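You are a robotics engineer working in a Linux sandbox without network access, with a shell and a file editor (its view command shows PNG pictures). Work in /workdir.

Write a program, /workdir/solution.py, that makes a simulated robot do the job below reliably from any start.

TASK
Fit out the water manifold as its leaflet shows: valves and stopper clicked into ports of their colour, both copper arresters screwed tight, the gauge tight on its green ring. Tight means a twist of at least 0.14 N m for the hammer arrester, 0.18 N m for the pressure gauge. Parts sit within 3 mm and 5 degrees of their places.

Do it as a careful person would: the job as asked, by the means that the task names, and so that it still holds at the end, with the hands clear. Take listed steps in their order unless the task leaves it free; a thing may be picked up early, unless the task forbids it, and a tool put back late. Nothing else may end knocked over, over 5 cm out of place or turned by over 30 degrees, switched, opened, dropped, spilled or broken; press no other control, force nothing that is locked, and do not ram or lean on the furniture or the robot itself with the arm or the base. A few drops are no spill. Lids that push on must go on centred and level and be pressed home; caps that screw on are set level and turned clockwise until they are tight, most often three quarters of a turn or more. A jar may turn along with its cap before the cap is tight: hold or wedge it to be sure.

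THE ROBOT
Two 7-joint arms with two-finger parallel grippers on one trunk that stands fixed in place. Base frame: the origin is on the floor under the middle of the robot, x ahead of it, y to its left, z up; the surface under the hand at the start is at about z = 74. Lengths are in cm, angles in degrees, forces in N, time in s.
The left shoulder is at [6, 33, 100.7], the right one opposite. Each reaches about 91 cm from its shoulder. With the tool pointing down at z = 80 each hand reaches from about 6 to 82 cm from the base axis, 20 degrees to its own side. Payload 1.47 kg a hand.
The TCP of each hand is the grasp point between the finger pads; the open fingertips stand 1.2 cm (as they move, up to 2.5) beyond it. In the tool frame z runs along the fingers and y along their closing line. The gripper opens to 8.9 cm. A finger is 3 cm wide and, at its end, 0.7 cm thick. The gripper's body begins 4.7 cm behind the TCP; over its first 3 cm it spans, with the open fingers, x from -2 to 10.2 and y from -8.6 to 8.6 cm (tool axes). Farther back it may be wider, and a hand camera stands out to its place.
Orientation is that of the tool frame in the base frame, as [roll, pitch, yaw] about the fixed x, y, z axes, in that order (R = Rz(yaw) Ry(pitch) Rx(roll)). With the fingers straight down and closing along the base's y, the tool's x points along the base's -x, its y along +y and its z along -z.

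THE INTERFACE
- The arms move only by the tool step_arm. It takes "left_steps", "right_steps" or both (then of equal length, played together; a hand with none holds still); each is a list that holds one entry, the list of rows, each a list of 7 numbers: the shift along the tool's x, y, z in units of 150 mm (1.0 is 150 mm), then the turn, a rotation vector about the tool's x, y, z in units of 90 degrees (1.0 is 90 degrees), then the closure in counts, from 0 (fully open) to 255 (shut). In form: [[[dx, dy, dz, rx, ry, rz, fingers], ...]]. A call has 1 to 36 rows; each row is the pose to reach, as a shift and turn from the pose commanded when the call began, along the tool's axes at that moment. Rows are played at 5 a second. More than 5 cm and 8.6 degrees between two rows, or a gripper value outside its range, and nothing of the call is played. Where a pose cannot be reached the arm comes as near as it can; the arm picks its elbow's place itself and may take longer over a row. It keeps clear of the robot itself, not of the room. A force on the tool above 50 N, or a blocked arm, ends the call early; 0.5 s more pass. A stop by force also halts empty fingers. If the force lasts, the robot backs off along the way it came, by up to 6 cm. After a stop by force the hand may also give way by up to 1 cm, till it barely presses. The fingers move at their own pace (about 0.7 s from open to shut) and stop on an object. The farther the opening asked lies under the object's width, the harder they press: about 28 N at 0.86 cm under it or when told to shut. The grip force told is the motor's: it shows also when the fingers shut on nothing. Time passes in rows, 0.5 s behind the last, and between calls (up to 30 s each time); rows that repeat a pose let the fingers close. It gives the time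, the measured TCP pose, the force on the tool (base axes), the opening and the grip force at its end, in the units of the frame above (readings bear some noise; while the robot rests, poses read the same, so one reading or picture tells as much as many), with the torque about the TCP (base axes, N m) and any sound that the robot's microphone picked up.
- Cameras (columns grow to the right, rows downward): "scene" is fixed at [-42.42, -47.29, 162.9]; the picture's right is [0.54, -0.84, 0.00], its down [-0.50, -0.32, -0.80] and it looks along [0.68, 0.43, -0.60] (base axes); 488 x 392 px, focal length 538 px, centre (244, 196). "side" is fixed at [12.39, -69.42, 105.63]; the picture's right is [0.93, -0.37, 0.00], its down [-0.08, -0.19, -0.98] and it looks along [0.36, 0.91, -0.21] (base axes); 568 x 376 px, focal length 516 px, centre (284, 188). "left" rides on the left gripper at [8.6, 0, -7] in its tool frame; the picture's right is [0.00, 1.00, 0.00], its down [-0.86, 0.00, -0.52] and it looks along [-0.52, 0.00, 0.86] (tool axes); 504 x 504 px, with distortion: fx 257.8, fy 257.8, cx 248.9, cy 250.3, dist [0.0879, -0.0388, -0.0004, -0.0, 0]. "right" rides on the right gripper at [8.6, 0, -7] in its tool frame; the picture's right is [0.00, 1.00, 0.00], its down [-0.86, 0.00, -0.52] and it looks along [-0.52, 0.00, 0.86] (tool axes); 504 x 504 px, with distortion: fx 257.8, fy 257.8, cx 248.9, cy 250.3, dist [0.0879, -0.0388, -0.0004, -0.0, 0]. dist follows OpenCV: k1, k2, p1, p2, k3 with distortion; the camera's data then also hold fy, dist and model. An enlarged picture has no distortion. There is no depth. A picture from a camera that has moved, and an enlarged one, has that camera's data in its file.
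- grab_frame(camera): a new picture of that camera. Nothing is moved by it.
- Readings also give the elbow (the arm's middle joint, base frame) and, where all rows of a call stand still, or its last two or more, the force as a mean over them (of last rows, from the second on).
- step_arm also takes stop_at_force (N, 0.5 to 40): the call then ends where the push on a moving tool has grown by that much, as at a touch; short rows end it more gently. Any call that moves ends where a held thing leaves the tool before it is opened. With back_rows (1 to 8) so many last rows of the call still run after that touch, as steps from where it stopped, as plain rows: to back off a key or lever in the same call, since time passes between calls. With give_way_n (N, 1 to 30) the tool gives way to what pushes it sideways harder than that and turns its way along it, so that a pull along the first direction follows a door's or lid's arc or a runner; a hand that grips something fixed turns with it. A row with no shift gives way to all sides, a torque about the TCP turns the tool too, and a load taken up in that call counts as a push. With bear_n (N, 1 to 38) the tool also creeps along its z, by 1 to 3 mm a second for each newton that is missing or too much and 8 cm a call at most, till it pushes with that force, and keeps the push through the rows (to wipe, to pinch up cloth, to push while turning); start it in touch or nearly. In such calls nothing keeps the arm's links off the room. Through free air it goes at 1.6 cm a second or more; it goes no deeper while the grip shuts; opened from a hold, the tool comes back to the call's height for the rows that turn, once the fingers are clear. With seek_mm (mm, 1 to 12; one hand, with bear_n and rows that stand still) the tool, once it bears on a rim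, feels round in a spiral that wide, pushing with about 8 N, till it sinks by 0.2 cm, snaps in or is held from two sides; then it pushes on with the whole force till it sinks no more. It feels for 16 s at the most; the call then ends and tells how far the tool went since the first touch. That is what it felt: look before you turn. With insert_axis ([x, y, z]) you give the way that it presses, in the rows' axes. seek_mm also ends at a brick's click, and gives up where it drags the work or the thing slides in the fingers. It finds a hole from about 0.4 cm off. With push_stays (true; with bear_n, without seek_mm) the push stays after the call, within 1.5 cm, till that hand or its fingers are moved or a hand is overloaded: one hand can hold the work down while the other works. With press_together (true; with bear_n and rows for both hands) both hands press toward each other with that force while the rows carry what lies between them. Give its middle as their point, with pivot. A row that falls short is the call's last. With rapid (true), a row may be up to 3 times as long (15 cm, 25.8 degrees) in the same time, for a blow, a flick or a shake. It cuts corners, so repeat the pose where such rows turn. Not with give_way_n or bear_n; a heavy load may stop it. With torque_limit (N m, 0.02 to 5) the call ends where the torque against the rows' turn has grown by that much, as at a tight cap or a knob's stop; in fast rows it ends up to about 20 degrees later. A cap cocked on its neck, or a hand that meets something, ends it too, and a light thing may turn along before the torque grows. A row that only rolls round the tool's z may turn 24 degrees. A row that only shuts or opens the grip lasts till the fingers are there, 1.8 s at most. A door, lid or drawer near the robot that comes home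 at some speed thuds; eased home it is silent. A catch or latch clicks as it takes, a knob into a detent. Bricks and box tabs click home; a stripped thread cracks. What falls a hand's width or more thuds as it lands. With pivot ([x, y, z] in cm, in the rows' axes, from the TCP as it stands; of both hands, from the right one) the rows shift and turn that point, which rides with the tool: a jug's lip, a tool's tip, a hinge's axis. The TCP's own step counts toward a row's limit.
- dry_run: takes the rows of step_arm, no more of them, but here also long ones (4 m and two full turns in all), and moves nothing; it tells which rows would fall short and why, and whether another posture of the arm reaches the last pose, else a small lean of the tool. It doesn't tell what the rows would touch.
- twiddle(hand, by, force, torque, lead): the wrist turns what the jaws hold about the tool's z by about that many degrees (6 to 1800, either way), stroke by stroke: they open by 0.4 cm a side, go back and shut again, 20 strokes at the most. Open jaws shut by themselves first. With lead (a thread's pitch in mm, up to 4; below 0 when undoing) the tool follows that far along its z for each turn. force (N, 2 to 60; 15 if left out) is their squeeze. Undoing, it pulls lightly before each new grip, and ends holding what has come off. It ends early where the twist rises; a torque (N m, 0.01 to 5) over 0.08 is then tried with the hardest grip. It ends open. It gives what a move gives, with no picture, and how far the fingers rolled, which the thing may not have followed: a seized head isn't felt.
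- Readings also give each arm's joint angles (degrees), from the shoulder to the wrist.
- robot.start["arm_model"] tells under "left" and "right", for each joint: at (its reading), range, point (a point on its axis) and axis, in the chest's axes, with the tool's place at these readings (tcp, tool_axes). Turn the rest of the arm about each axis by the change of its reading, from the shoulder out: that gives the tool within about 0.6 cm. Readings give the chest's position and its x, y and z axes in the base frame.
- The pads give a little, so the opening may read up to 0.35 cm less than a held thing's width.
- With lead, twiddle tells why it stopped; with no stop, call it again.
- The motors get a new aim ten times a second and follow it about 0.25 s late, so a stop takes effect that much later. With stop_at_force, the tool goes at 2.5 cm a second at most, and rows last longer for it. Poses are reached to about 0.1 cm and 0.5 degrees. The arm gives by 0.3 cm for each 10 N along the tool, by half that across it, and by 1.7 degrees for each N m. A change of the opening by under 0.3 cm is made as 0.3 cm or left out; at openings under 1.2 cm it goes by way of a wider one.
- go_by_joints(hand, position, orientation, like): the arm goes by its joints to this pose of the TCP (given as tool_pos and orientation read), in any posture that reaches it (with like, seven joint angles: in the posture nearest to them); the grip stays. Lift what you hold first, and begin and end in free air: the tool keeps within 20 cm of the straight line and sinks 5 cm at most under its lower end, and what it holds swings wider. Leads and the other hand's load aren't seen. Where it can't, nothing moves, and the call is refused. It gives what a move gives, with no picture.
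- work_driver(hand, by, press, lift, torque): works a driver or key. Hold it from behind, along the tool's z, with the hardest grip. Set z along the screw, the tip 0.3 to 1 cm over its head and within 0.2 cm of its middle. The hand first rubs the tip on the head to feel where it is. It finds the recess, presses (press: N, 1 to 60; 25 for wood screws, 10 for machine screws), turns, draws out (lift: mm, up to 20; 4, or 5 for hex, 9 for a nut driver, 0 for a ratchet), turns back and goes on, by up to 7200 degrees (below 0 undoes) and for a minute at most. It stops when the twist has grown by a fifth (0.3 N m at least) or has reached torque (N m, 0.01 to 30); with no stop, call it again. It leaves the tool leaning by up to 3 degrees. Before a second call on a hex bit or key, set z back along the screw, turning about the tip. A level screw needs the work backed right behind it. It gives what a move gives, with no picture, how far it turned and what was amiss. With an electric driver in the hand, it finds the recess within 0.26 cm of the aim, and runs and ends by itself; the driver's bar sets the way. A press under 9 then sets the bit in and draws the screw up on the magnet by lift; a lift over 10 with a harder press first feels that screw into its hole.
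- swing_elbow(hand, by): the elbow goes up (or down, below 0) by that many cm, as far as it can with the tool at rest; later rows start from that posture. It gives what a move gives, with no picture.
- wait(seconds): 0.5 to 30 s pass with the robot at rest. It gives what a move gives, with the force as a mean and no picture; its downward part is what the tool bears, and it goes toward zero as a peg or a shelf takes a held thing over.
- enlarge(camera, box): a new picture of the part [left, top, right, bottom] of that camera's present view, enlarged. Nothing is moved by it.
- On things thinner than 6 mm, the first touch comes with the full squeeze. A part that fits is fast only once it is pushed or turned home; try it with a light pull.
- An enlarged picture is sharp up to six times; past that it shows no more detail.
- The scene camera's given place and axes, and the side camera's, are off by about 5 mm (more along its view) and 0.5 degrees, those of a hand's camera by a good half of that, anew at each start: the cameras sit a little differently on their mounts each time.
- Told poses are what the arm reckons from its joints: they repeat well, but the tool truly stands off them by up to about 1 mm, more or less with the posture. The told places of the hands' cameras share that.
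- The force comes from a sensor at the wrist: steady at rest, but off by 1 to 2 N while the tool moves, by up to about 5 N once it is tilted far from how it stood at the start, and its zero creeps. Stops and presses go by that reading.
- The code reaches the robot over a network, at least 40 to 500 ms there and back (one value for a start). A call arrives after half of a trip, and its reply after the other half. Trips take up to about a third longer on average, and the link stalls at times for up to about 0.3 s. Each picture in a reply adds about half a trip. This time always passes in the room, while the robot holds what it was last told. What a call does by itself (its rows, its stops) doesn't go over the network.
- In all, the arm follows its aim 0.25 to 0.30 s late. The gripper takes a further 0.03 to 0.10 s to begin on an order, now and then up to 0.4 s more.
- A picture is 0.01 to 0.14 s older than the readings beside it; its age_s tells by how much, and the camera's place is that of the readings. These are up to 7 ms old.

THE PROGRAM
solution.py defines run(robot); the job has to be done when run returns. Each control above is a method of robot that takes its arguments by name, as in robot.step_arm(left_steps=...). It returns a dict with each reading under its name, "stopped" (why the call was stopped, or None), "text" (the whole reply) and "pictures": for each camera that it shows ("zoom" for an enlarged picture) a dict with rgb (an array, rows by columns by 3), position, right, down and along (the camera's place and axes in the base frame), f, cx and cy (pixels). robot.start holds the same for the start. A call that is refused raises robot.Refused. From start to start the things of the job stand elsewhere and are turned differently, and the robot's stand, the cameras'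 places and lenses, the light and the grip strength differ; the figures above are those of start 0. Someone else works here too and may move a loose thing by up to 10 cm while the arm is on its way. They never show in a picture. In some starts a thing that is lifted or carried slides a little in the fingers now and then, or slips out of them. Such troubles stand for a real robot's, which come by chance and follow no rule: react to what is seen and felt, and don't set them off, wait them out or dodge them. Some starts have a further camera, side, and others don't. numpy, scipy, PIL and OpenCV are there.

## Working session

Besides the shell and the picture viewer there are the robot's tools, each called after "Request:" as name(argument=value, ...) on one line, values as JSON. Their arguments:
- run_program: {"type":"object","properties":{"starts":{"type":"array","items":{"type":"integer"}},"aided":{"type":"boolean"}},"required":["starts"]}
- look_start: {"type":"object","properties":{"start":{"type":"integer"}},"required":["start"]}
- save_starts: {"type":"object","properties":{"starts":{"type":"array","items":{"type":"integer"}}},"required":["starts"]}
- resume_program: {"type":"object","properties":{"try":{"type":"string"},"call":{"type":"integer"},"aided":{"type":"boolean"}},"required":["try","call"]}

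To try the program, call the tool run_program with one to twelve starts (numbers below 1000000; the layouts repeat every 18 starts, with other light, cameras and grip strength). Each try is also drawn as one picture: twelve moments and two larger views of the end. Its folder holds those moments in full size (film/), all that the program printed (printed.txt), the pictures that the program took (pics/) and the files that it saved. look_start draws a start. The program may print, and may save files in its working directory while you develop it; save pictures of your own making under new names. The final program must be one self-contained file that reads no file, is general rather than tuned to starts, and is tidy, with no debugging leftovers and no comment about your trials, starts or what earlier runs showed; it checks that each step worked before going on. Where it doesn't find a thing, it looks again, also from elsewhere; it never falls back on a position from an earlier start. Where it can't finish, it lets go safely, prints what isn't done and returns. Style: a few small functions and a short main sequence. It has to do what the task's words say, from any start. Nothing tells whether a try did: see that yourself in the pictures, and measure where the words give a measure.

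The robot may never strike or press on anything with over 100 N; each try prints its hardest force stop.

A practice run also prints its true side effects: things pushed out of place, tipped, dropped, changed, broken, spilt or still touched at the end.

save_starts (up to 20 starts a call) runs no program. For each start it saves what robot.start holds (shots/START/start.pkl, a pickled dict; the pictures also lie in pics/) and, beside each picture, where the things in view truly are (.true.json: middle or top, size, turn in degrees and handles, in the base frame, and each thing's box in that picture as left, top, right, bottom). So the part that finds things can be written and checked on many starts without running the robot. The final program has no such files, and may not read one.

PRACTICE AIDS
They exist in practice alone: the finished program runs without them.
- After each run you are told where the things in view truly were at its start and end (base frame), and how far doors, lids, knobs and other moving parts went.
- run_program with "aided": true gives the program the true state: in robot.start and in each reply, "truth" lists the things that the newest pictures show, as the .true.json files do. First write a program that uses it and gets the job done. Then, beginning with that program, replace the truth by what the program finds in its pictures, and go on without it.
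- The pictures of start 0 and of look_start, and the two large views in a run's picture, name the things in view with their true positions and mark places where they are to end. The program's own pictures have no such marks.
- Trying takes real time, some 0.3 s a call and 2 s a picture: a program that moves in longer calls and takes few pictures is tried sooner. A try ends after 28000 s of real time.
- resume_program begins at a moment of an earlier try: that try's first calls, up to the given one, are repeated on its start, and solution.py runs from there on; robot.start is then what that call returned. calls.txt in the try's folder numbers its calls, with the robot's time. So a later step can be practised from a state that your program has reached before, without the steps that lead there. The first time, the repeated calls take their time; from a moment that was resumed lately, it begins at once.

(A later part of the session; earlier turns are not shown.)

```bash
cd /workdir; cat src/a_model.py src/b_arm.py
```

```text
"""Fits out the water manifold in the order of its leaflet.

Lengths are in cm and angles in degrees. Places on the bench are given in the manifold's own frame: its
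origin lies under the middle of the plate, x runs from the cold bar to the hot one, and z is up.
"""
from collections import Counter, namedtuple
from contextlib import suppress
from dataclasses import dataclass
from itertools import product

import cv2
import numpy as np
from scipy.optimize import least_squares
from scipy.spatial.transform import Rotation


class Trouble(Exception):
    """A step did not work as planned."""


class Defeat(Exception):
    """The job can't be finished."""


# ---------------------------------------------------------------- geometry

UP = np.array([0.0, 0.0, 1.0])


def unit(v):
    return v / np.linalg.norm(v, axis=-1, keepdims=True)


def level(yaw):
    """The level direction at this bearing."""
    yaw = np.radians(yaw)
    return np.stack([np.cos(yaw), np.sin(yaw), 0 * yaw], -1)


def bearing(v):
    return np.degrees(np.arctan2(v[..., 1], v[..., 0]))


def turned(yaw):
    return Rotation.from_euler("z", yaw, degrees=True).as_matrix()


def hand_axes(yaw, tilt):
    """Tool axes with x toward yaw, the jaws level, and the camera's side lifted by tilt."""
    yaw, tilt = np.broadcast_arrays(yaw, np.radians(tilt))
    out, cos, sin = level(yaw), np.cos(tilt)[..., None], np.sin(tilt)[..., None]
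    x, z = out * cos + UP * sin, out * sin - UP * cos
    return np.stack([x, np.cross(z, x), z], -1)


def placed(points, place, axes):
    """The points as each of these poses carries them."""
    return points @ np.swapaxes(axes, -1, -2) + place[..., None, :]


def grid(*ranges):
    return np.stack(np.meshgrid(*ranges, indexing="ij"), -1).reshape(-1, len(ranges)).astype(float)


def box_points(x, y, z, step):
    """Points on the faces of a box with these spans."""
    points = grid(*(np.linspace(a, b, int(np.ceil((b - a) / step)) + 1) for a, b in (x, y, z)))
    return points[((points == points.min(0)) | (points == points.max(0))).any(1)]


def circle(radius, height, count):
    """Points round the z axis, and the way that the circle runs at each."""
    yaw = (np.arange(count) + 0.5) * 360 / count
    return radius * level(yaw) + height * UP, level(yaw + 90)


# ---------------------------------------------------------------- the hand

OPEN, FINGERTIP, PAD_HALF, LIMB_RADIUS = 8.88, 2.45, 1.55, 6.0
GIVE = 0.014  # cm for each N of side force
FINGER = np.vstack([box_points((-PAD_HALF, PAD_HALF), (0, 0.7), (-1.6, FINGERTIP), 0.7),
                    box_points((-0.8, 0.8), (1.35, 1.35), (-1.6, 1.35), 0.8)])
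KNUCKLE = np.array([[x, y, z] for x in (-1.8, 0, 1.8) for y, z in ((1.6, -2.3), (3.3, -4), (4.9, -5))])
PALM_AND_CAMERA = np.vstack([box_points((-2.4, 2.4), (-5.2, 5.2), (-4.7, -4.7), 2),
                             box_points((-3.8, 3.8), (-5.2, 5.2), (-15, -8.5), 3.5),
                             box_points((-5.5, -5.5), (-3, 3), (-12, -8.4), 2),
                             box_points((8, 10.8), (-1.3, 1.3), (-9.8, -6.5), 1.7),
                             box_points((5, 7), (-1.3, 1.3), (-11, -11), 2)])


def retraction(opening):
    """How far the fingertips draw back as the jaws open."""
    return np.interp(opening, [4, 5, 7, 8.9], [0, 0.12, 0.5, 1.2])


def hand_points(opening):
    """Points on the fingers, and on the rest of the hand, in the tool frame."""
    shift, mirror = [0, opening / 2, -retraction(opening)], [1, -1, 1]
    finger, knuckle = FINGER + shift, np.minimum(KNUCKLE + shift, 8.6)
    return np.vstack([finger, finger * mirror]), np.vstack([knuckle, knuckle * mirror, PALM_AND_CAMERA])


# ---------------------------------------------------------------- the parts

@dataclass(eq=False)
class Kind:
    """A sort of part, as a stack of cylinders (radius, top, tint) from its tip up. The last one is its head."""
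    name: str
    stack: list
    hold: float  # how far from its tip it is gripped
    entry: float  # how far its tip goes from the first touch to its seat
    twist: float = 0.0  # N m, at which it counts as tight
    bore: float = 0.0
    lean: float = 90.0  # the tilt at which it lies when it has tipped onto its stem
    outlines: tuple = None

    def __post_init__(self):
        self.radius, self.length, self.tint = self.stack[-1]
        lows = [0] + [top for _, top, _ in self.stack]
        self.cylinders = [(radius, low, top, tint) for low, (radius, top, tint) in zip(lows, self.stack)]
        self.middle = (lows[-2] + self.length) / 2


def stem(tint):
    return [(0.7, 0.62, tint), (0.73, 0.82, None), (0.7, 1.58, tint)]


RED, BLUE = (Kind(f"{tint} valve", stem("brass") + [(1.12, 2.15, "brass"), (0.55, 2.88, "brass"), (1.4, 4.67, tint)],
                  hold=3.85, entry=1.6, lean=78) for tint in ("red", "blue"))
STOPPER = Kind("stopper", stem("pale") + [(1.22, 3.4, "pale")], hold=2.9, entry=1.6)
RING = Kind("ring", [(1.33, 0.8, "green")], hold=0.4, entry=1.55, bore=0.64)
ARRESTER = Kind("arrester", [(1.28, 1.75, "brass"), (1.24, 7.8, "copper")], hold=5.3, entry=1.55, twist=0.14)
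GAUGE = Kind("gauge", [(1.25, 1.25, "brass"), (0.6, 2.35, "brass"), (2.17, 4.4, "pale")], hold=3.4, entry=0.75, twist=0.18)

HINT, SURE = 0.48, 0.58


@dataclass(eq=False)
class Part:
    """A part somewhere: the middle of its head, its axis from tip to head, and how well pictures bear it out."""
    kind: Kind
    head: np.ndarray
    axis: np.ndarray
    score: float = 1.0

    def at(self, height):
        """The point of its axis that far from the tip."""
        return self.head + np.multiply.outer(np.subtract(height, self.kind.middle), self.axis)

    def moved(self, place, axes):
        return Part(self.kind, place + axes @ self.head, axes @ self.axis)

    def pinched(self, place, axes):
        """The part in the frame of a tool at that pose, as the jaws centre it."""
        head, axis, flat = (self.head - place) @ axes, self.axis @ axes, [1, 0, 1]
        return Part(self.kind, head * flat, unit(axis * flat)) if abs(axis[1]) < 0.5 else Part(self.kind, head, axis)

    def hull(self):
        """Points round its ends and its middle."""
        corners = grid((-1, 1), (-1, 1), (-1, 1)) * self.kind.radius
        around = corners - np.outer(corners @ self.axis, self.axis)
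        return np.vstack([point + around for point in self.at(np.linspace(0, self.kind.length, 3))])

    def crowds(self, other):
        """Whether the other part's head would be partly inside this part."""
        offset = other.head - self.at(0)
        height, radial = offset @ self.axis, np.linalg.norm(np.cross(offset, self.axis))
        distance = min(max(radial - radius, low - height, height - top) for radius, low, top, _ in self.kind.cylinders)
        return distance < 0.65 * min(other.kind.radius, other.kind.length - other.kind.middle)

    def solids(self):
        upright, lying = abs(self.axis[2]), np.hypot(*self.axis[:2])
        for radius, low, top, _ in self.kind.cylinders:
            half = (top - low) / 2
            yield Solid(self.at(low + half) + (half * upright + radius * lying) * UP, bearing(self.axis),
                        (half * lying, radius * (1 - upright)), radius * upright, self)


# ---------------------------------------------------------------- the bench

Solid = namedtuple("Solid", "top yaw half rounding owner", defaults=[None])
BENCH_Z = 74.0
FRONT_X, WALL_Y = -28.0, 39.7
LEAFLET_X, LEAFLET_LEAN, LEAFLET_TOP = 9.5, 0.7, 26.5
PLATE_HALF, PLATE_TOP, BLOCK_HALF, BLOCK_TOP = (8.4, 17.8), 0.8, (5.0, 11.2), 2.1
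COLD, HOT, PORT_YS = -3.4, 3.4, (-2.25, 2.95, 8.15, 13.35)
PORT_RADIUS, BORE_RADIUS, PORT_TOP = 1.36, 0.72, 5.6
PORTS = grid((COLD, HOT), PORT_YS, [4.0])
STUDS = np.array([[COLD, -13.35, 4.6], [HOT, -8.05, 4.6], [COLD, -8.05, 4.6]])
PIPES = {"blue": grid([-7.3], PORT_YS, [2.4]), "red": grid([7.3], np.delete(PORT_YS, 1), [2.4])}
BOXES = ([((0, 0, PLATE_TOP), PLATE_HALF, 0), ((COLD, -0.05, 4), (1.6, 15.55), 0), ((HOT, 2.6, 4), (1.6, 12.9), 0)]
         + [((x, 16.5, 3.5), (1.15, 1), 0) for x in (COLD, HOT)])
FIXTURES = (BOXES + [(screw, (0, 0), 0.5) for screw in grid((-7.3, 7.3), (-16.7, 16.7), [1.15])]
            + [((0.92 * x, y, 3.15), (1.75, 0.75), 0) for pipes in PIPES.values() for x, y, _ in pipes]
            + [((x, y, PORT_TOP), (0, 0), 1.4) for x, y, _ in PORTS]
            + [((x, y, z + up), (0, 0), radius) for x, y, z in STUDS for up, radius in ((0, 1.35), (1.55, 0.55))])
LEAFLET = ([(RED, port) for port in PORTS[[7, 6, 4]]] + [(STOPPER, PORTS[5])] + [(BLUE, port) for port in PORTS[3::-1]]
           + [(RING, STUDS[0]), (ARRESTER, STUDS[1]), (ARRESTER, STUDS[2]), (GAUGE, STUDS[0] + RING.length * UP)])


class Bench:
    """The manifold's frame, the parts, and all else that the arms must keep clear of."""

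    def __init__(self):
        self.origin, self.yaw, self.block, self.columns = None, 0.0, [], []
        self.loose, self.fitted, self.failures = [], [], []

    def place(self, local):
        return self.origin + local @ turned(self.yaw).T

    def local(self, points):
        return (points - self.origin) @ turned(self.yaw)

    def on_plate(self, points):
        return (np.abs(self.local(points)[..., :2]) < PLATE_HALF).all(-1)

    def has_room_for(self, head):
        """Whether a part's head can be there, neither inside the manifold nor in the wall."""
        place = self.local(head)
        inside = [place[2] < top[2] and (np.abs(place - top)[:2] < np.add(half, 0.4)).all() for top, half, _ in BOXES]
        return not any(inside) and place[1] < WALL_Y - 1

    def parts(self):
        """The parts whose places are certain."""
        return [part for part in self.loose if part.score > SURE] + self.fitted

    def missing(self):
        """The kinds of which not all parts are accounted for."""
        return Counter(kind for kind, _ in LEAFLET) - Counter(part.kind for part in self.parts())

    def solids(self):
        tops = self.place(np.array([top for top, _, _ in FIXTURES]))
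        fixtures = [Solid(top, self.yaw, half, rounding) for top, (_, half, rounding) in zip(tops, FIXTURES)]
        return fixtures + self.block + self.columns + [solid for part in self.parts() for solid in part.solids()]

    def room_gap(self, points, steep=1):
        """Each point's distance from the bench top, the wall, and the leaflet, which stands behind all parts."""
        x, y, z = np.moveaxis(self.local(points), -1, 0)
        foot = max([LEAFLET_X] + [self.local(part.head)[0] + 1 for part in self.parts()])
        leaflet = np.maximum((foot + LEAFLET_LEAN * z - x) / np.hypot(1, LEAFLET_LEAN), z - LEAFLET_TOP)
        return np.minimum(np.minimum(steep * z, WALL_Y - y), leaflet)

    def gap(self, points, skip=None, steep=1, cap=2.0):
        """The least distance of each set of points from anything, up to cap. All things reach down to the bench.

        Heights count steep times, and the part skip is left out."""
        flat = points.reshape(-1, 3)
        gaps = np.minimum(self.room_gap(flat, steep), cap)
        x, y, z = columns = np.ascontiguousarray(flat.T, np.float32)
        low, high = columns.min(1), columns.max(1)
        for top, yaw, half, rounding, owner in self.solids():
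            reach = np.hypot(*half) + rounding + cap
            if (top > low - reach).all() and (top < high + reach)[:2].all() and not (skip and owner is skip):
                near = np.flatnonzero((z < top[2] + cap) & (np.abs(x - top[0]) < reach) & (np.abs(y - top[1]) < reach))
                offset = (flat[near] - top) @ turned(yaw)
                outside = np.abs(offset[:, :2]) - half
                beside = np.hypot(*np.maximum(outside, 0).T) + np.minimum(outside.max(1), 0) - rounding
                gaps[near] = np.minimum(gaps[near], np.maximum(beside, steep * offset[:, 2]))
        return gaps.reshape(points.shape[:-1]).min(-1)

    def hand_gap(self, place, axes, opening, skip=None):
        """The room round the hand at each pose; its body is given more than its fingers."""
        fingers, body = (placed(points, place, axes) for points in hand_points(opening))
        return np.minimum(self.gap(fingers, skip, steep=3, cap=0.8), self.gap(body, skip, cap=1.2) - 0.4)


# ---------------------------------------------------------------- the arms

class Chain:
    """The kinematics of one arm, for many postures (degrees) at once."""

    def __init__(self, start, side):
        model, chest = start["arm_model"][side], np.array(start["chest axes"]).T
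        self.rest, self.limits = np.array(model["at"]), np.array(model["range"]).T
        self.points = model["point"] @ chest.T + start["chest position"]
        self.axes = unit(model["axis"] @ chest.T)
        self.tcp = chest @ model["tcp"] + start["chest position"]
        self.tool = chest @ np.transpose(model["tool_axes"])
        self.shoulder = self.points[0]

    def forward(self, q):
        """The tool's place and axes, and each joint's place and axis."""
        turn, shift, points, axes = np.tile(np.eye(3), (len(q), 1, 1)), 0, [], []
        for point, axis, angle in zip(self.points, self.axes, np.radians(q - self.rest).T):
            points.append(turn @ point + shift)
            axes.append(turn @ axis)
            turn = turn @ Rotation.from_rotvec(np.outer(angle, axis)).as_matrix()
            shift = points[-1] - turn @ point
        return turn @ self.tcp + shift, turn @ self.tool, np.stack(points, 1), np.stack(axes, 1)

    def inverse(self, place, axes, seed, rounds=14):
        """Postures near the seeds, with their third joint kept, and whether they reach."""
        q, free = np.array(seed, float), [0, 1, 3, 4, 5, 6]
        for _ in range(rounds):
            tcp, tool, points, spins = self.forward(q)
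            error = np.hstack([(place - tcp) / 30, np.cross(tool, axes, axis=1).sum(2) / 2])
            jacobian = np.concatenate([np.cross(spins, tcp[:, None] - points) / 30, spins], 2)[:, free]
            normal = jacobian @ jacobian.transpose(0, 2, 1) + 1e-3 * np.eye(6)
            step = np.degrees(np.linalg.solve(normal, jacobian @ error[..., None])[..., 0])
            q[:, free] += step / np.maximum(1, np.abs(step).max(1, keepdims=True) / 35)
            q[:, 6] = (q[:, 6] + 180) % 360 - 180
        inside = ((q > self.limits[0] + 5) & (q < self.limits[1] - 5)).all(1) & (q[:, 3] > 25)
        return q, inside & (np.abs(error).max(1) < 0.003) & ((tool * axes).sum((1, 2)) > 2.9)

    def seeds(self, place, axes, swivel, bend):
        """Rough elbow-up postures for these poses."""
        wrist = place - 25 * axes[..., 2] - self.shoulder
        q = np.tile([0, 10, swivel, 100, 0, bend, 0.0], (len(place), 1))
        q[:, 0] = bearing(wrist) * self.axes[0, 2] - swivel
        tool = self.forward(q)[1]
        roll = bearing(np.einsum("nij,ni->nj", tool, axes[..., 0]))
        q[:, 6] = roll * np.sign(self.axes[6] @ self.tool[:, 2])
        return q

    def limb(self, q):
        """Middles of balls that cover the arm from the elbow on. The last one is the TCP."""
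        tcp, tool, points, axes = self.forward(q)
        elbow, wrist = points[:, 3], points[:, 4]
        bend = wrist + axes[:, 4] * ((elbow - wrist) * axes[:, 4]).sum(1, keepdims=True)
        balls = [points[:, 2], (wrist + 3 * bend) / 4, points[:, 6], points[:, 6] - 10 * tool[..., 2]]
        for side in (-4, 4):
            balls += [elbow + side * axes[:, 3] / 2, wrist + side * axes[:, 5], (2 * wrist + bend) / 3 + side * axes[:, 5]]
        return np.stack(balls + [tcp], 1)


class Arm:
    """One arm with its hand and camera."""

    def __init__(self, robot, side, bench):
        self.robot, self.side, self.bench = robot, side, bench
        self.chain = Chain(robot.start, side)
        self.note(robot.start)
        self.other, self.held, self.opening, self.home = None, None, OPEN, self.q
        self.dead_ends = []  # postures to which no clear way was found
        self.lens = robot.start["pictures"][side]
        self.eye = (self.lens["position"] - self.place) @ self.axes
        self.eye_axes = self.axes.T @ np.column_stack([self.lens[k] for k in ("right", "down", "along")])
        self.eye_error, self.bench_colour = np.zeros(6), None

    def note(self, reply, aim=None):
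        """Takes the readings, and keeps the commanded pose that later rows start from."""
        read = lambda name: np.array(reply[f"{self.side}_{name}"], float)
        self.place, self.q, self.width = read("tool_pos"), read("joint angles"), read("width")
        self.axes = Rotation.from_euler("xyz", read("orientation"), degrees=True).as_matrix()
        self.force, self.torque = read("force"), read("ft_torque")
        self.stopped, self.heard = reply["stopped"], str(reply.get("heard") or "")
        self.aim = (self.place, self.axes) if aim is None or self.stopped else aim

    def move(self, place=None, axes=None, opening=None, pace=2.5, turn=8.0, rest=0, **options):
        """A straight move. Returns whether it ran to its end."""
        from_place, from_axes = self.aim
        place, axes = from_place if place is None else place, from_axes if axes is None else axes
        self.opening = self.opening if opening is None else opening
        shift = (place - from_place) @ from_axes
        spin = Rotation.from_matrix(from_axes.T @ axes).as_rotvec(degrees=True)
        count = int(np.clip(np.ceil(max(np.linalg.norm(shift) / pace, np.linalg.norm(spin) / turn)), 1, 30))
        closure = int(round(255 * (1 - self.opening / OPEN)))
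        rows = [[*(shift * k / 15).tolist(), *(spin * k / 90).tolist(), closure]
                for k in np.minimum(np.arange(1, count + rest + 1) / count, 1)]
        reply = self.robot.step_arm(**{f"{self.side}_steps": [rows]}, **options)
        self.note(reply, None if "bear_n" in options else (place, axes))
        return not self.stopped

    def limb_room(self, q, beside):
        """How far the arm keeps from the room, and from the other arm in the posture beside."""
        limb = self.chain.limb(q)
        apart = np.linalg.norm(limb[:, :, None] - self.other.chain.limb(beside[None]), axis=-1).min((1, 2))
        return np.minimum(self.bench.room_gap(limb[:, :-1]).min(1) - LIMB_RADIUS, apart - 16)

    def room(self, q, opening=None):
        """How far the hand and its load keep from everything, up to 4; less than 0 if the arm is too near something."""
        place, axes = self.chain.forward(q)[:2]
        fingers, body = hand_points(opening or self.width)
        hand = placed(np.vstack([fingers[::4], body] + ([self.held.hull()] if self.held else [])), place, axes)
        return np.minimum(self.limb_room(q, self.other.q) + 4, self.bench.gap(hand, cap=4))

    def postures(self, place, axes, lift=0.0):
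        """For each pose, the best posture at lift above it, and its cost: infinite where none will do."""
        best, cost = np.zeros((len(place), 7)), np.full(len(place), np.inf)
        for swivel, bend in ((0, 50), (35, 50), (-35, 50), (0, -45)) if len(place) else ():
            low, reached = self.chain.inverse(place, axes, self.chain.seeds(place, axes, swivel, bend))
            high, lifted = self.chain.inverse(place + lift * UP, axes, low, 6)
            room = np.minimum(*(self.limb_room(q, self.other.home) for q in (low, high)))
            worst = np.maximum(np.abs(low), np.abs(high))
            strain = abs(swivel) + 10 * np.maximum(3 - room, 0) + np.maximum(worst[:, 4] - 70, 0)
            strain += 2 * np.maximum(worst[:, 6] - 150, 0) + 2 * np.maximum(np.abs(low[:, 3] - 105) - 55, 0)
            for dead_end in self.dead_ends:
                lifted &= np.abs(high - dead_end).max(1) > 35
            better = reached & lifted & (np.abs(high - low).max(1) < 50) & (room > 0) & (strain < cost)
            best[better], cost[better] = high[better], strain[better]
        return best, cost

    def detour(self, starts, ends, margin):
        """The tool's way between postures; infinite where it sags or has less room than margin asks for at its place."""
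        starts, ends = np.broadcast_arrays(starts, ends)
        path = np.linspace(starts, ends, 17, axis=1)
        tcp = self.chain.forward(path.reshape(-1, 7))[0].reshape(len(path), -1, 3)
        stray = np.linalg.norm(tcp - np.linspace(tcp[:, 0], tcp[:, -1], 17, axis=1), axis=2).max(1)
        good = (stray < 14) & (tcp[:, :, 2].min(1) > tcp[:, [0, -1], 2].min(1) - 3.5)
        if good.any():
            good[good] = (self.room(path[good].reshape(-1, 7)).reshape(-1, 17) > margin(tcp[good])).all(1)
        length = np.linalg.norm(np.diff(tcp, axis=1), axis=2).sum(1) + np.abs(ends - starts).max(1) / 10
        return np.where(good, length, np.inf)

    def route(self, goal):
        """Postures that lead to the goal, with more room to spare the farther they are from both ends."""
        ends = np.array([self.q, goal])
        places, room = self.chain.forward(ends)[0], np.minimum(self.room(ends) - 0.3, 2)
        margin = lambda tcp: np.minimum((room + 0.15 * np.linalg.norm(tcp[..., None, :] - places, axis=-1)).min(-1), 3.5)
        if np.isfinite(self.detour(ends[:1], ends[1:], margin)[0]):
            return [goal]
        noise = np.random.default_rng(len(self.dead_ends)).normal(size=(80, 7)) * [0.7, 1, 0.5, 1, 1, 1, 1]
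        for stops, spread in product((1, 2), (8, 16, 32)):
            vias = [np.clip(q + spread * noise, *self.chain.limits * 0.96) for q in np.linspace(*ends, stops + 2)[1:-1]]
            length = sum(self.detour(a, b, margin) for a, b in zip([ends[:1], *vias], [*vias, ends[1:]]))
            if np.isfinite(length.min()):
                return [via[length.argmin()] for via in vias] + [goal]
        self.dead_ends.append(goal)
        raise Trouble("no clear way for the arm")

    def go(self, q, halvings=3):
        """One leg by the joints. Where the robot refuses it, it is gone in halves."""
        place, axes = (v[0] for v in self.chain.forward(q[None])[:2])
        angles = Rotation.from_matrix(axes).as_euler("xyz", degrees=True)
        try:
            reply = self.robot.go_by_joints(hand=self.side, position=place.tolist(), orientation=angles.tolist(), like=q.tolist())
            self.note(reply, (place, axes))
        except self.robot.Refused:
            if halvings:
                self.go((self.q + q) / 2, halvings - 1)
                self.go(q, halvings - 1)
            else:
                self.move(place, axes, stop_at_force=15)
        self.check_hold()
        if self.stopped:
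            raise Trouble(self.stopped)

    def travel(self, goal, alone=True):
        """Goes to a posture by a clear way; alone sends the other arm home first."""
        if alone:
            self.other.park()
        for q in self.route(goal) if np.abs(goal - self.q).max() > 5 else ():
            self.go(q)

    def check_hold(self):
        if self.held and self.width < 0.4:
            name, self.held = self.held.kind.name, None
            raise Trouble(f"the {name} slipped out of the fingers")

    def choose_home(self):
        """Picks a posture folded up in front of the shoulder."""
        ahead, yaw = grid((20, 24, 28), (0, 30, -30)).T
        place = self.chain.shoulder * [1, 1, 0] + ahead[:, None] * level(0) + (BENCH_Z + 44) * UP
        q, cost = self.postures(place, hand_axes(yaw, 0))
        if np.isfinite(cost.min()):
            self.home = q[np.argmin(cost + ahead + np.abs(yaw))]

    def parked(self):
        return np.linalg.norm(self.chain.forward(self.home[None])[0] - self.place) < 2

    def park(self):
        if not self.parked():
            self.travel(self.home, alone=False)

    def lower(self, place, axes=None, force=6):
        """Goes straight there, by feel. Returns how far above it the hand stays."""
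        self.move(place, axes, pace=1, stop_at_force=force)
        self.check_hold()
        return self.place[2] - place[2]

    def bear(self, force):
        """Pushes down harder and harder, up to that force or a click. Side forces and side drift, which jam a part, are eased."""
        zero, spot = self.force, self.place
        for _ in range(30):
            self.move(self.aim[0] + (GIVE * (self.force - zero) + 0.5 * (spot - self.place)) * [1, 1, 0] - 0.15 * UP)
            if self.force[2] - zero[2] > force or "snap" in self.heard:
                break

    def tighten(self, twist, slack):
        """Turns the hand clockwise degree by degree, up to this twist over slack. Returns the most that it held at rest."""
        most = 0
        for _ in range(14):
            self.move(axes=turned(-1) @ self.aim[1])
            most = max(most, self.torque[2] - slack)
            if most > twist:
                break
        return most

    def comes_free(self):
        """Lifts the hand a little, by feel. Returns whether nothing held it back."""
        return self.move(self.aim[0] + 2 * UP, stop_at_force=12)

    def rise(self, by):
        self.move(self.aim[0] + by * UP)
        self.check_hold()

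    def picture(self, target, radius):
        """An enlarged picture round the target from where the hand is."""
        local = ((target - self.place) @ self.axes - self.eye) @ self.eye_axes
        centre = self.lens["f"] * local[:2] / local[2] + [self.lens["cx"], self.lens["cy"]]
        size = np.array(self.lens["rgb"].shape[1::-1])
        half = int(np.clip(self.lens["f"] * radius / local[2], 42, size.min() / 2))
        centre = np.clip(centre.astype(int), half, size - half)
        box = [*(centre - half).tolist(), *(centre + half).tolist()]
        return View(self.robot.enlarge(camera=self.side, box=box)["pictures"]["zoom"], self.bench_colour, self.eye_error)

    def viewpoints(self, target, distance, slants, row):
        """Postures that show the target about this row of the picture: their costs, lines of sight and turns of the hand."""
        around, slant, yaw, tilt = grid(range(0, 360, 30), slants, range(0, 360, 30), range(-45, 61, 15)).T
        sight, axes = hand_axes(around, slant)[..., 2], hand_axes(yaw, tilt)
        local = np.einsum("ni,nij->nj", sight, axes) @ self.eye_axes
        framed = (np.abs(local[:, :2] - [0, row] * local[:, 2:]) < [0.4, 0.16] * local[:, 2:]).all(1)
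        sight, axes, slant, yaw = sight[framed], axes[framed], slant[framed], yaw[framed]
        q, cost = self.postures(target - distance * sight - axes @ self.eye, axes)
        return q, np.where(self.room(q, OPEN) < 3.9, np.inf, cost + 3 * slant), sight, yaw

    def view_from(self, q, cost, target, radius):
        """A picture from the best of these postures, and which one that was."""
        best = np.argmin(cost + np.abs(q - self.q).max(1))
        if not np.isfinite(cost[best]):
            raise Trouble("no place to look from")
        self.travel(q[best], alone=False)
        if self.opening != OPEN:
            self.move(opening=OPEN)
        return self.picture(target, radius), best

    def look(self, target, radius, count=2, turning=0.0):
        """Pictures of the target from different sides; turning asks for different turns of the hand too."""
        self.other.park()
        q, cost, sight, yaw = self.viewpoints(target, max(2.3 * radius, 24), (18, 30), -0.35)
        views = []
        for _ in range(count):
            view, best = self.view_from(q, cost, target, radius)
            views.append(view)
            parallax = np.degrees(np.linalg.norm(sight - sight[best], axis=1))
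            cost += 12 * np.maximum(33 - parallax, 0) + turning * np.maximum(level(yaw) @ level(yaw[best]), 0)
        return views

    def look_across(self, target, radius):
        """A picture of what the other hand holds: past its fingers, and across its own camera's line of sight."""
        holder = self.other
        q, cost, sight, _ = self.viewpoints(target, 38, (30, 45, 60, 75), 0.1)
        sight, points = sight @ holder.axes, (holder.held.hull() + holder.held.head) / 2
        to_finger = (holder.width / 2 + 0.4 + points[:, 1] * np.sign(sight[:, 1:2])) / np.maximum(np.abs(sight[:, 1:2]), 0.01)
        x, _, z = np.moveaxis(points - to_finger[..., None] * sight[:, None], -1, 0)
        shown = ((np.abs(x) > PAD_HALF + 0.4) | (z > FINGERTIP + 0.4)).mean(1) * (sight[:, 2] < 0.5)
        parallax = np.linalg.norm(np.cross(sight, unit(holder.held.head - holder.eye)), axis=1)
        return self.view_from(q, cost / 3 + 800 * (1 - (0.2 + 0.8 * shown) * parallax), target, radius)[0]
```

```bash
cd /workdir; cat src/e_plan.py src/f_run.py
```

```text
# ---------------------------------------------------------------- planning

LIFT, PROUD = 10.5, 0.5
YAWS = np.arange(0, 360, 15.0)
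PAD_SPOTS = grid((-1.2, -0.8, 0, 0.8, 1.2), [0], (0.6, 1.15, 1.65, 1.95, 2.2))
Way = namedtuple("Way", "cost arm place axes width opening posture")


def cheapest(ways):
    return min(ways, key=lambda way: way.cost, default=None)


def tilt_cost(tilt):
    return (tilt / 10) ** 2 + 2.5 * np.maximum(np.abs(tilt) - 48, 0)


def ways_to(arms, targets, axes, spots, width, skip, cost, lift=LIFT):
    """For each turn of the tool, the best way to bring a spot of it down on its target, round a part of this width."""
    bench = arms[0].bench
    place = targets[..., None, :] - spots @ axes.transpose(0, 2, 1)
    openings = np.minimum(width + np.array([1.4, 0.8, 0.4]), OPEN)
    room = np.array([np.minimum(bench.hand_gap(place, axes[:, None], opening, skip), (opening - width) / 2)
                     for opening in openings])
    opening, room = openings[room.argmax(0)], np.minimum(room.max(0), bench.hand_gap(place, axes[:, None], width, skip) + 0.1)
    cost = np.where(room > max(0.12 - 0.1 * len(bench.failures), -0.28), cost + 90 * (0.7 - room), np.inf)
    for failure in bench.failures:
        cost += 60 * (np.linalg.norm(place - failure.place, axis=2) < 2) * ((axes * failure.axes).sum((1, 2)) > 2.9)[:, None]
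    best = np.flatnonzero(np.isfinite(cost.min(1)))
    best = best, cost[best].argmin(1)
    place, axes, opening, cost = place[best], axes[best[0]], opening[best], cost[best]
    ways = []
    for arm in arms:
        q, strain = arm.postures(place, axes, lift)
        ways += [Way(cost[k] + strain[k] + 20 * arm.parked(), arm, place[k], axes[k], width, opening[k], q[k])
                 for k in np.flatnonzero(np.isfinite(strain))]
    return ways


def grips_at(arms, part, target, width, yaws, step, skip):
    """The ways to take the part at this point, with the jaws level."""
    yaw, tilt = grid(yaws, np.arange(-45, 61, step)).T
    axes = hand_axes(yaw, tilt)
    edge = np.minimum(PAD_HALF - np.abs(PAD_SPOTS[:, 0]), FINGERTIP - PAD_SPOTS[:, 2])
    off_palm = ((part.hull() - target) @ axes[..., 2].T).min(0)[:, None] + PAD_SPOTS[:, 2] > -4.3
    cost = np.where(off_palm, tilt_cost(tilt)[:, None] + 70 * np.maximum(0.9 - edge, 0), np.inf)
    return ways_to(arms, target, axes, PAD_SPOTS, width, skip, cost)


def grips_between_bars(arms, part):
    """The ways to take a part that has fallen between the two bars, with the jaws closing along them."""
    bench = arms[0].bench
    along, height = level(bench.yaw + 90), part.at(part.kind.length / 2)[2] - bench.origin[2]
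    low, high = (sign * underside(part.kind, part.head - bench.origin, part.axis, sign * along) for sign in (1, -1))
    target = bench.place(np.array([0, (low + high) / 2, height]))
    return grips_at(arms, part, target, high - low, bench.yaw + np.array([0, 180]), 15, part)


def grips(arms, part):
    """The ways to take the part, best first: square on its head, from end to end, or else askew or by its collar."""
    kind, across = part.kind, bearing(part.axis) + np.array([0, 180])
    yaws, step = (YAWS, 15) if abs(part.axis[2]) > 0.97 else (across, 5)
    ways = grips_at(arms, part, part.at(kind.hold), 2 * kind.radius, yaws, step, part)
    if abs(part.axis[2]) < 0.35:
        ways += grips_at(arms, part, part.at(kind.length / 2), kind.length, across + 90, 15, part)
    if arms[0].bench.on_plate(part.head) and abs(arms[0].bench.local(part.head)[0]) < 1:
        ways += grips_between_bars(arms, part)
    if all(way.cost > 120 for way in ways):
        for (radius, low, top, _), skew in product([bit for bit in kind.cylinders if bit[0] > 1], np.arange(-30, 31, 10)):
            width = np.abs(level(skew)) @ [2 * radius, min(top - low, 2 * PAD_HALF), 0] + 0.2
            ways += [way._replace(cost=way.cost + 20 + abs(skew))
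                     for way in grips_at(arms, part, part.at((low + top) / 2), width, across + skew, 10, None)]
    return sorted(ways, key=lambda way: way.cost)


def upright_tilt(held, limit=63):
    """The tilt of the hand that stands the held part on its tip; None if that is over the limit."""
    tilt = np.degrees(np.arctan2(held.axis[0], -held.axis[2]))
    return tilt if abs(held.axis[1]) < 0.5 and abs(tilt) < limit else None


def seatings(arm, held, width, goal, skip=None):
    """The ways to set the held part on its seat, where it stands proud until it is made fast."""
    tilt = upright_tilt(held, 72)
    if tilt is None:
        return []
    return ways_to([arm], goal.head + PROUD * UP, hand_axes(YAWS, tilt), held.head[None], width, skip, tilt_cost(tilt))


def direct_grip(ways, part, goal):
    """The best of these grips from which the part can go straight to its seat, if there is one."""
    best, least, known = None, np.inf, {}
    for way in ways:
        held = part.pinched(way.place, way.axes)
        if way.cost < least and len(known) < 40 and way.width == 2 * part.kind.radius and upright_tilt(held) is not None:
            key = way.arm, round(upright_tilt(held) / 5), *np.round(held.head * 2)
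            if key not in known:
                known[key] = cheapest(seatings(way.arm, held, way.width, goal, part))
            if known[key] and way.cost + known[key].cost < least:
                best, least = way, way.cost + known[key].cost
    return best


def free_spots(arm, count=5):
    """The places on the bench with the most room round them, and each one's cost."""
    bench, around = arm.bench, np.vstack([circle(radius, 0.5, 16)[0] for radius in (1, 3, 5)])
    spots = bench.place(grid(np.arange(FRONT_X + 7, 4, 2), np.arange(-32, WALL_Y - 11, 2), [0]))
    room = bench.gap(spots[:, None] + around, steep=20, cap=3)
    cost, chosen = -25 * room + 0.5 * np.linalg.norm(spots - arm.place, axis=1), []
    for k in np.argsort(cost):
        if room[k] > -1 and all(np.linalg.norm(spots[k] - spots[j]) > 5 for j in chosen):
            chosen.append(k)
    return spots[chosen[:count]], cost[chosen[:count]]


def layings(arm, fitter):
    """The ways to put the held part down so that the arm fitter can take it well."""
    held, kind = arm.held, arm.held.kind
    tilt = upright_tilt(held) if kind.length < 2.5 * kind.radius else None
    if tilt is None:
        tilt = np.degrees(np.arctan(held.axis[2] / held.axis[0]) if abs(held.axis[1]) < 0.5 else np.arcsin(arm.axes[2, 0]))
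        tilt -= 90 * np.sign(tilt) * (abs(tilt) > 62)
    upright = hand_axes(0, tilt)
    height = max(-underside(kind, np.zeros(3), upright @ held.axis),
                 0.1 - ((hand_points(arm.width)[0] - held.head) @ upright[2]).min())
    spots, cost = free_spots(arm)
    which, yaw = grid(range(len(spots)), YAWS).T
    heads, axes, cost = spots[which.astype(int)] + (height + 0.05) * UP, hand_axes(yaw, tilt), cost[which.astype(int)]
    if abs((upright @ held.axis)[2]) < 0.5:
        after = hand_axes(bearing(-axes @ held.axis), 45)
        place = heads - after @ [-0.8, 0, 1.65] + 0.3 * UP
        cost = cost + np.minimum(fitter.postures(place, after, LIFT)[1] + 300 * (arm.bench.hand_gap(place, after, 5) < 0.5), 300)
    return ways_to([arm], heads, axes, held.head[None], arm.width, None, cost[:, None])


def strokes(arms, goal):
    """The best way to take the part on its seat for turning, and how far the hand can turn it clockwise."""
    best, least, width, top = None, np.inf, 2 * goal.kind.radius, goal.at(goal.kind.length + 0.5)
    for tilt in (0, -12, 12, -24, 24, -36, 36):
        free = arms[0].bench.hand_gap(top, hand_axes(YAWS, tilt), width + 0.9, goal) > 0.25
        for arm in arms if 2.5 * abs(tilt) < least else ():
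            first, strain = arm.postures(np.tile(top, (len(YAWS), 1)), hand_axes(YAWS, tilt), LIFT)
            q, going, arc = first, np.isfinite(strain), np.zeros(len(YAWS))
            for step in range(9):
                last, (q, reached) = q, arm.chain.inverse(top, hand_axes(YAWS - 15 * step, tilt), q, 6)
                going &= reached & np.roll(free, step) & (arm.limb_room(q, arm.other.home) > 0) & (np.abs(q - last).max(1) < 50)
                arc[going] = 15 * step
            cost = np.where(arc >= 30, strain + 2.5 * abs(tilt) + 1.2 * (120 - arc) + 10 * arm.parked(), np.inf)
            k = cost.argmin()
            if cost[k] < least:
                best, least = (Way(cost[k], arm, top, hand_axes(YAWS[k], tilt), width, width + 0.9, first[k]), arc[k]), cost[k]
    if best is None:
        raise Trouble(f"no room to turn the {goal.kind.name}")
    return best


# ---------------------------------------------------------------- looking round

def nearest(arms, target, parked=0):
    """The arms in the order of their nearness to the target; a parked one counts as that much farther."""
    return sorted(arms, key=lambda arm: np.linalg.norm(arm.chain.shoulder - target) + parked * arm.parked())


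def look(arms, target, radius, count=2):
    for arm in nearest(arms, target, parked=20):
        with suppress(Trouble):
            return arm.look(target, radius, count)
    raise Trouble("no place to look from")


def locate(arms):
    """Finds the manifold roughly, from where the hands are or with them tilted."""
    robot, bench, views = arms[0].robot, arms[0].bench, []
    for tilt in (0, 20, -40):
        for arm in arms:
            if tilt:
                arm.move(axes=arm.axes @ Rotation.from_euler("y", tilt, degrees=True).as_matrix(), stop_at_force=10)
            box = [0, 0, *arm.lens["rgb"].shape[1::-1]]
            views.append(View(robot.enlarge(camera=arm.side, box=box)["pictures"]["zoom"]))
        if find_manifold(views, bench):
            return
    raise Trouble("the manifold was not found")


def measure(arms):
    """Measures the manifold's place, by touch and by sight, and calibrates the cameras on it."""
    bench, views = arms[0].bench, {}
    for arm in nearest(arms, bench.origin)[::-1]:
        views[arm] = arm.look(bench.origin + 3 * UP, 15, 4, turning=300)
    every = sum(views.values(), [])
    find_manifold(every, bench)
    rim = bench.place(np.array([COLD - (PORT_RADIUS + BORE_RADIUS) / 2, PORT_YS[0], PORT_TOP]))
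    bench.origin[2] += press(arms, rim, 3) - rim[2]
    calibrate(views, bench)
    for arm in arms:
        arm.bench_colour = bench_colour(views[arm], bench)


def tiles(bench, near):
    """The middles of pictures that cover the bench, the nearest first."""
    centres = bench.place(grid(range(-21, 8, 14), range(-42, 29, 14), [1.3]))
    return sorted(centres, key=lambda centre: np.linalg.norm((centre - near) * [1.8, 1, 0]))


def survey(arms):
    """Looks over the bench until all parts and the block are found."""
    bench, every = arms[0].bench, []
    for centre in tiles(bench, bench.place(np.array([-15, 0, 0])))[:12]:
        if bench.missing():
            with suppress(Trouble):
                every += look(arms, centre, 12.5)
                take_stock(every[-2:], bench, centre, 10.5)
    find_block(every, bench)


def look_closely(arms, part, thorough=False):
    """The part as it lies now, or None if it isn't there."""
    bench, centre = arms[0].bench, part.at(part.kind.length / 2)
    take_stock(look(arms, centre, 7, 2 + thorough), bench, centre, 6, thorough)
    here = [other for other in bench.loose if np.linalg.norm(other.at(other.kind.length / 2) - centre) < 2.5]
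    sure = [other for other in here if other.score > (HINT + 0.02 if thorough else SURE - 0.03)]
    bench.loose = [other for other in bench.loose if other in sure or other not in here and other is not part]
    return max((other for other in sure if other.kind is part.kind), key=lambda other: other.score, default=None)


def scan(arms, near, thorough=False):
    """Takes stock of the bench round this place."""
    bench = arms[0].bench
    centre = np.r_[near[:2], bench.origin[2] + 1.3]
    with suppress(Trouble):
        take_stock(look(arms, centre, 12.5, 2 + thorough), bench, centre, 10.5, thorough)


def find(arms, kind, near):
    """A loose part of this kind, seen from close by; one on the manifold goes first. The search spreads out from near."""
    bench = arms[0].bench
    failures = lambda part: sum(np.linalg.norm(way.place - part.head) < 4 for way in bench.failures)
    doubt = lambda part: failures(part) - part.score - 4.5 * bench.on_plate(part.head)
    for thorough in (False, True):
        for centre in [near] + tiles(bench, near):
            for _ in range(4):
                known = min((part for part in bench.loose if part.kind is kind), key=doubt, default=None)
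                if known and (part := look_closely(arms, known, thorough)):
                    return part
                centre = known.head if known and known.score > SURE else centre
            scan(arms, centre, thorough)
    raise Defeat(f"no {kind.name} was found")


def seated(arms, goal, proud):
    """Whether two pictures show a part on this seat, at most that proud of it. One that sits askew counts as loose."""
    bench, kind = arms[0].bench, goal.kind
    bench.loose.append(Part(kind, goal.head + PROUD * UP, UP))
    views = look(arms, goal.at(kind.length / 2), 5.5 + kind.length / 4)
    bench.loose = [part for part in bench.loose if not goal.crowds(part)]
    poses = np.array([np.r_[goal.head + up * UP, UP] for up in (0, PROUD, kind.entry)])
    seen = best_fit(kind, poses, views, lambda heads, axes: 0.1 * (1 - axes[:, 2]))
    x, y, z = seen.head - goal.head
    there, straight = seen.score > HINT, np.hypot(x, y) < 0.4 and -0.4 < z < proud and seen.axis[2] > 0.97
    if there and not straight:
        bench.loose.append(seen)
    return there and straight


# ---------------------------------------------------------------- handling

def hover(way, opening=None):
    """Brings the hand over the way's pose."""
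    if opening is not None:
        way.arm.move(opening=opening)
    way.arm.travel(way.posture)


def press(arms, point, force):
    """Presses on the point with the lowest edge of the shut fingers. Returns the height at which they bear on it."""
    yaw, tilt = grid(YAWS[::2], (0, -5, 5, -10, 10, -20, 20, -30, 30)).T
    axes = hand_axes(yaw, tilt)
    above = point + 0.4 * UP + PAD_HALF * np.sign(tilt)[:, None] * axes[..., 0]
    way = cheapest(ways_to(arms, above, axes, FINGERTIP * UP[None], 0, None, 10 * np.abs(tilt)[:, None], LIFT / 2))
    if way is None:
        raise Trouble("no way to press there")
    arm = way.arm
    hover(way, 0)
    if arm.lower(way.place - 1.6 * UP, way.axes, force=3) < 2.5 and arm.stopped:
        arm.bear(force)
    height = placed(hand_points(0)[0], arm.place, arm.axes)[:, 2].min()
    arm.rise(LIFT / 2)
    return height


def pick(way, part):
    arm, bench = way.arm, way.arm.bench
    hover(way, way.opening)
    doubted = any(np.linalg.norm(other.place - way.place) < 3 for other in bench.failures)
    bench.failures.append(way)
    if not doubted and not sight_again(arm, part):
        raise Trouble(f"the {part.kind.name} is not where it was")
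    if arm.lower(way.place, way.axes) > 0.3:
        raise Trouble(f"the fingers met something at the {part.kind.name}")
    arm.move(opening=0)
    if not -0.9 < arm.width - way.width < 0.4:
        raise Trouble(f"the {part.kind.name} was not gripped well")
    if not arm.comes_free():
        raise Trouble(f"the {part.kind.name} did not come free")
    bench.failures.pop()
    bench.loose.remove(part)
    arm.held = part.pinched(way.place, way.axes)
    arm.rise(LIFT - 2)


def let_go(arm, opening):
    arm.held = None
    arm.move(opening=opening)
    arm.rise(LIFT)


def lay_down(arms, arm):
    """Puts the held part on a free place of the bench."""
    way = cheapest(layings(arm, nearest(arms, arm.bench.origin)[0]))
    if way is None:
        raise Trouble(f"no place to put the {arm.held.kind.name} down")
    hover(way)
    arm.lower(way.place, way.axes, force=4)
    arm.bench.loose.append(arm.held.moved(arm.place, arm.axes))
    let_go(arm, way.opening)


def hover_over_seat(arm, goal, stay):
    """Brings the held part over its seat; stay weighs keeping the arm's posture."""
    ways = seatings(arm, arm.held, arm.width, goal)
    way = cheapest(way._replace(cost=way.cost + stay * np.abs(way.posture - arm.q).max()) for way in ways)
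    if way is None:
        raise Trouble(f"the {goal.kind.name} can't be seated from this grip")
    hover(way)
    return way


def feel_in(arm, way, goal):
    """Lowers the held part onto its seat, and feels for the hole if it stops short. Returns whether it went in."""
    short = arm.lower(way.place - PROUD * UP, way.axes, force=4)
    if goal.kind.entry - 0.6 < short < goal.kind.entry + 1:
        arm.move(rest=1, bear_n=8, seek_mm=5, insert_axis=(-UP @ way.axes).tolist())
        arm.check_hold()
    tip = arm.held.moved(arm.place, arm.axes).at(0) - goal.at(0)
    return -0.7 < tip[2] < max(goal.kind.entry - 0.5, 0.85) and np.hypot(*tip[:2]) < 0.9


def insert(arm, goal):
    """Sets the held part into its port or onto its stud, and lets go."""
    for _ in range(2):
        hover_over_seat(arm, goal, 0.1)
        with suppress(Trouble):
            sight_held(arm)
        way = hover_over_seat(arm, goal, 1)
        if feel_in(arm, way, goal) or not arm.comes_free():
            return let_go(arm, way.opening)
        arm.bench.failures.append(way)
        arm.rise(LIFT - 3)
    raise Trouble(f"the {goal.kind.name} did not go in")


def screw(arms, goal):
    """Turns the part clockwise, stroke by stroke, until it is tight. Returns False if it isn't there."""
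    way, arc = strokes(arms, goal)
    arm, kind = way.arm, goal.kind
    hover(way, way.opening)
    if arm.lower(way.place, way.axes) > 0.3:
        raise Trouble(f"the fingers met something at the {kind.name}")
    snug, pace = False, 20 if way.axes[2, 2] < -0.999 else 8
    for _ in range(int(6 * 360 / arc)):
        slack = arm.torque[2]
        arm.move(opening=0)
        if abs(arm.width - way.width) > 0.45:
            return False
        if snug:
            twist = arm.tighten(1.4 * kind.twist, slack)
            snug = twist > 0.08
        else:
            twist, snug = 0, not arm.move(way.place - 0.12 * UP, turned(-arc) @ way.axes, turn=pace, torque_limit=0.1)
        arm.move(opening=way.opening)
        if twist > 1.15 * kind.twist:
            arm.rise(LIFT)
            return True
        arm.move(way.place, way.axes, turn=pace)
    raise Trouble(f"the {kind.name} did not get tight")


# ---------------------------------------------------------------- the job

def fetch(arms, goal, near):
    """Takes a part for this seat so that it can go there, laying it or its neighbours anew where need be."""
    bench = arms[0].bench
    for _ in range(5):
        part = find(arms, goal.kind, near)
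        ways, near = grips(arms, part), part.head
        if way := direct_grip(ways, part, goal):
            pick(way, part)
            return way.arm
        for other in [] if ways else sorted(bench.loose, key=lambda other: np.linalg.norm(other.head - near)):
            if other is not part and np.linalg.norm(other.head - near) < 9 and grips(arms, other):
                part = look_closely(arms, other)
                ways = grips(arms, part) if part else []
                break
        if ways:
            way = min(ways, key=lambda way: way.cost + 500 * max(abs(way.axes[:, 2] @ part.axis) - 0.75, 0))
            pick(way, part)
            lay_down(arms, way.arm)
        else:
            bench.failures.append(Way(0, None, near, np.eye(3), 0, 0, None))
    raise Trouble(f"there is no way to take the {goal.kind.name} the right way round")


def fasten(arms, goal):
    """Makes the part on this seat fast. Returns False if it has to be fetched anew."""
    top = goal.at(goal.kind.length)
    if goal.kind is RING:
        return seated(arms, goal, 0.4)
    if goal.kind.twist and not screw(arms, goal):
        return False
    excess = press(arms, top, 3 if goal.kind.twist else 31) - top[2]
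    if goal.kind.twist and excess > 0.2:
        raise Trouble(f"the {goal.kind.name} is not screwed down")
    return -0.35 < excess < 0.2


def clear_hands(arms):
    """Brings the hands up from the work, empty."""
    for arm in arms:
        if not arm.held and arm.opening == 0 and arm.width > 0.4:
            arm.move(opening=min(arm.width + 0.8, OPEN))
        if arm.place[2] < BENCH_Z + 20 and arm.room(arm.q[None])[0] < 3:
            arm.rise(LIFT)
        if arm.held:
            lay_down(arms, arm)


def fit(arms, kind, seat):
    """Fits one part. After a mishap it looks at the seat, and for what has fallen, and tries anew."""
    bench = arms[0].bench
    goal, unsure = Part(kind, bench.place(seat) + kind.middle * UP, UP), False
    for attempt in range(1, 11):
        near = min((arm.place for arm in arms), key=lambda place: place[2])
        try:
            clear_hands(arms)
            if not (unsure and seated(arms, goal, 0.9)):
                if unsure and kind in bench.missing():
                    scan(arms, near)
                insert(fetch(arms, goal, near), goal)
            bench.fitted.append(goal)
            if fasten(arms, goal):
                bench.failures, arms[0].dead_ends, arms[1].dead_ends = [], [], []
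                return
            bench.loose.append(goal)
            trouble, unsure = "it is not home", False
        except (Trouble, arms[0].robot.Refused) as error:
            trouble, unsure = error, True
        print(f"{kind.name}, attempt {attempt}: {trouble}")
        bench.fitted = [part for part in bench.fitted if part is not goal]
    raise Defeat(f"the {kind.name} could not be fitted")


def run(robot):
    bench = Bench()
    arms = [Arm(robot, side, bench) for side in ("left", "right")]
    arms[0].other, arms[1].other = arms[::-1]
    bench.columns = [Solid(arm.chain.shoulder + 8 * UP, 0, (0, 0), 7.5) for arm in arms]
    try:
        locate(arms)
        for arm in arms:
            arm.choose_home()
        measure(arms)
        survey(arms)
        for kind, seat in LEAFLET:
            fit(arms, kind, seat)
    except (Defeat, Trouble, robot.Refused) as trouble:
        print(f"Stopped: {trouble}. Not fitted:", ", ".join(kind.name for kind, _ in LEAFLET[len(bench.fitted):]))
    for arm in arms + arms:
        with suppress(Trouble, robot.Refused):
            clear_hands(arms)
            arm.park()
```

```bash
cd /workdir; ls runs | tail -12; for s in 48 49 50 51 53 54 55 57 63 70; do echo "== $s"; grep -v "^ *[0-9.]\+ " runs/027_start$s/printed.txt | cut -c1-220 | head -30; done
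```

```text
025_start34
026_start34
027_start48
027_start49
027_start50
027_start51
027_start53
027_start54
027_start55
027_start57
027_start63
027_start70
== 48
== 49
== 50
== 51
== 53
== 54
== 55
== 57
== 63
== 70
```

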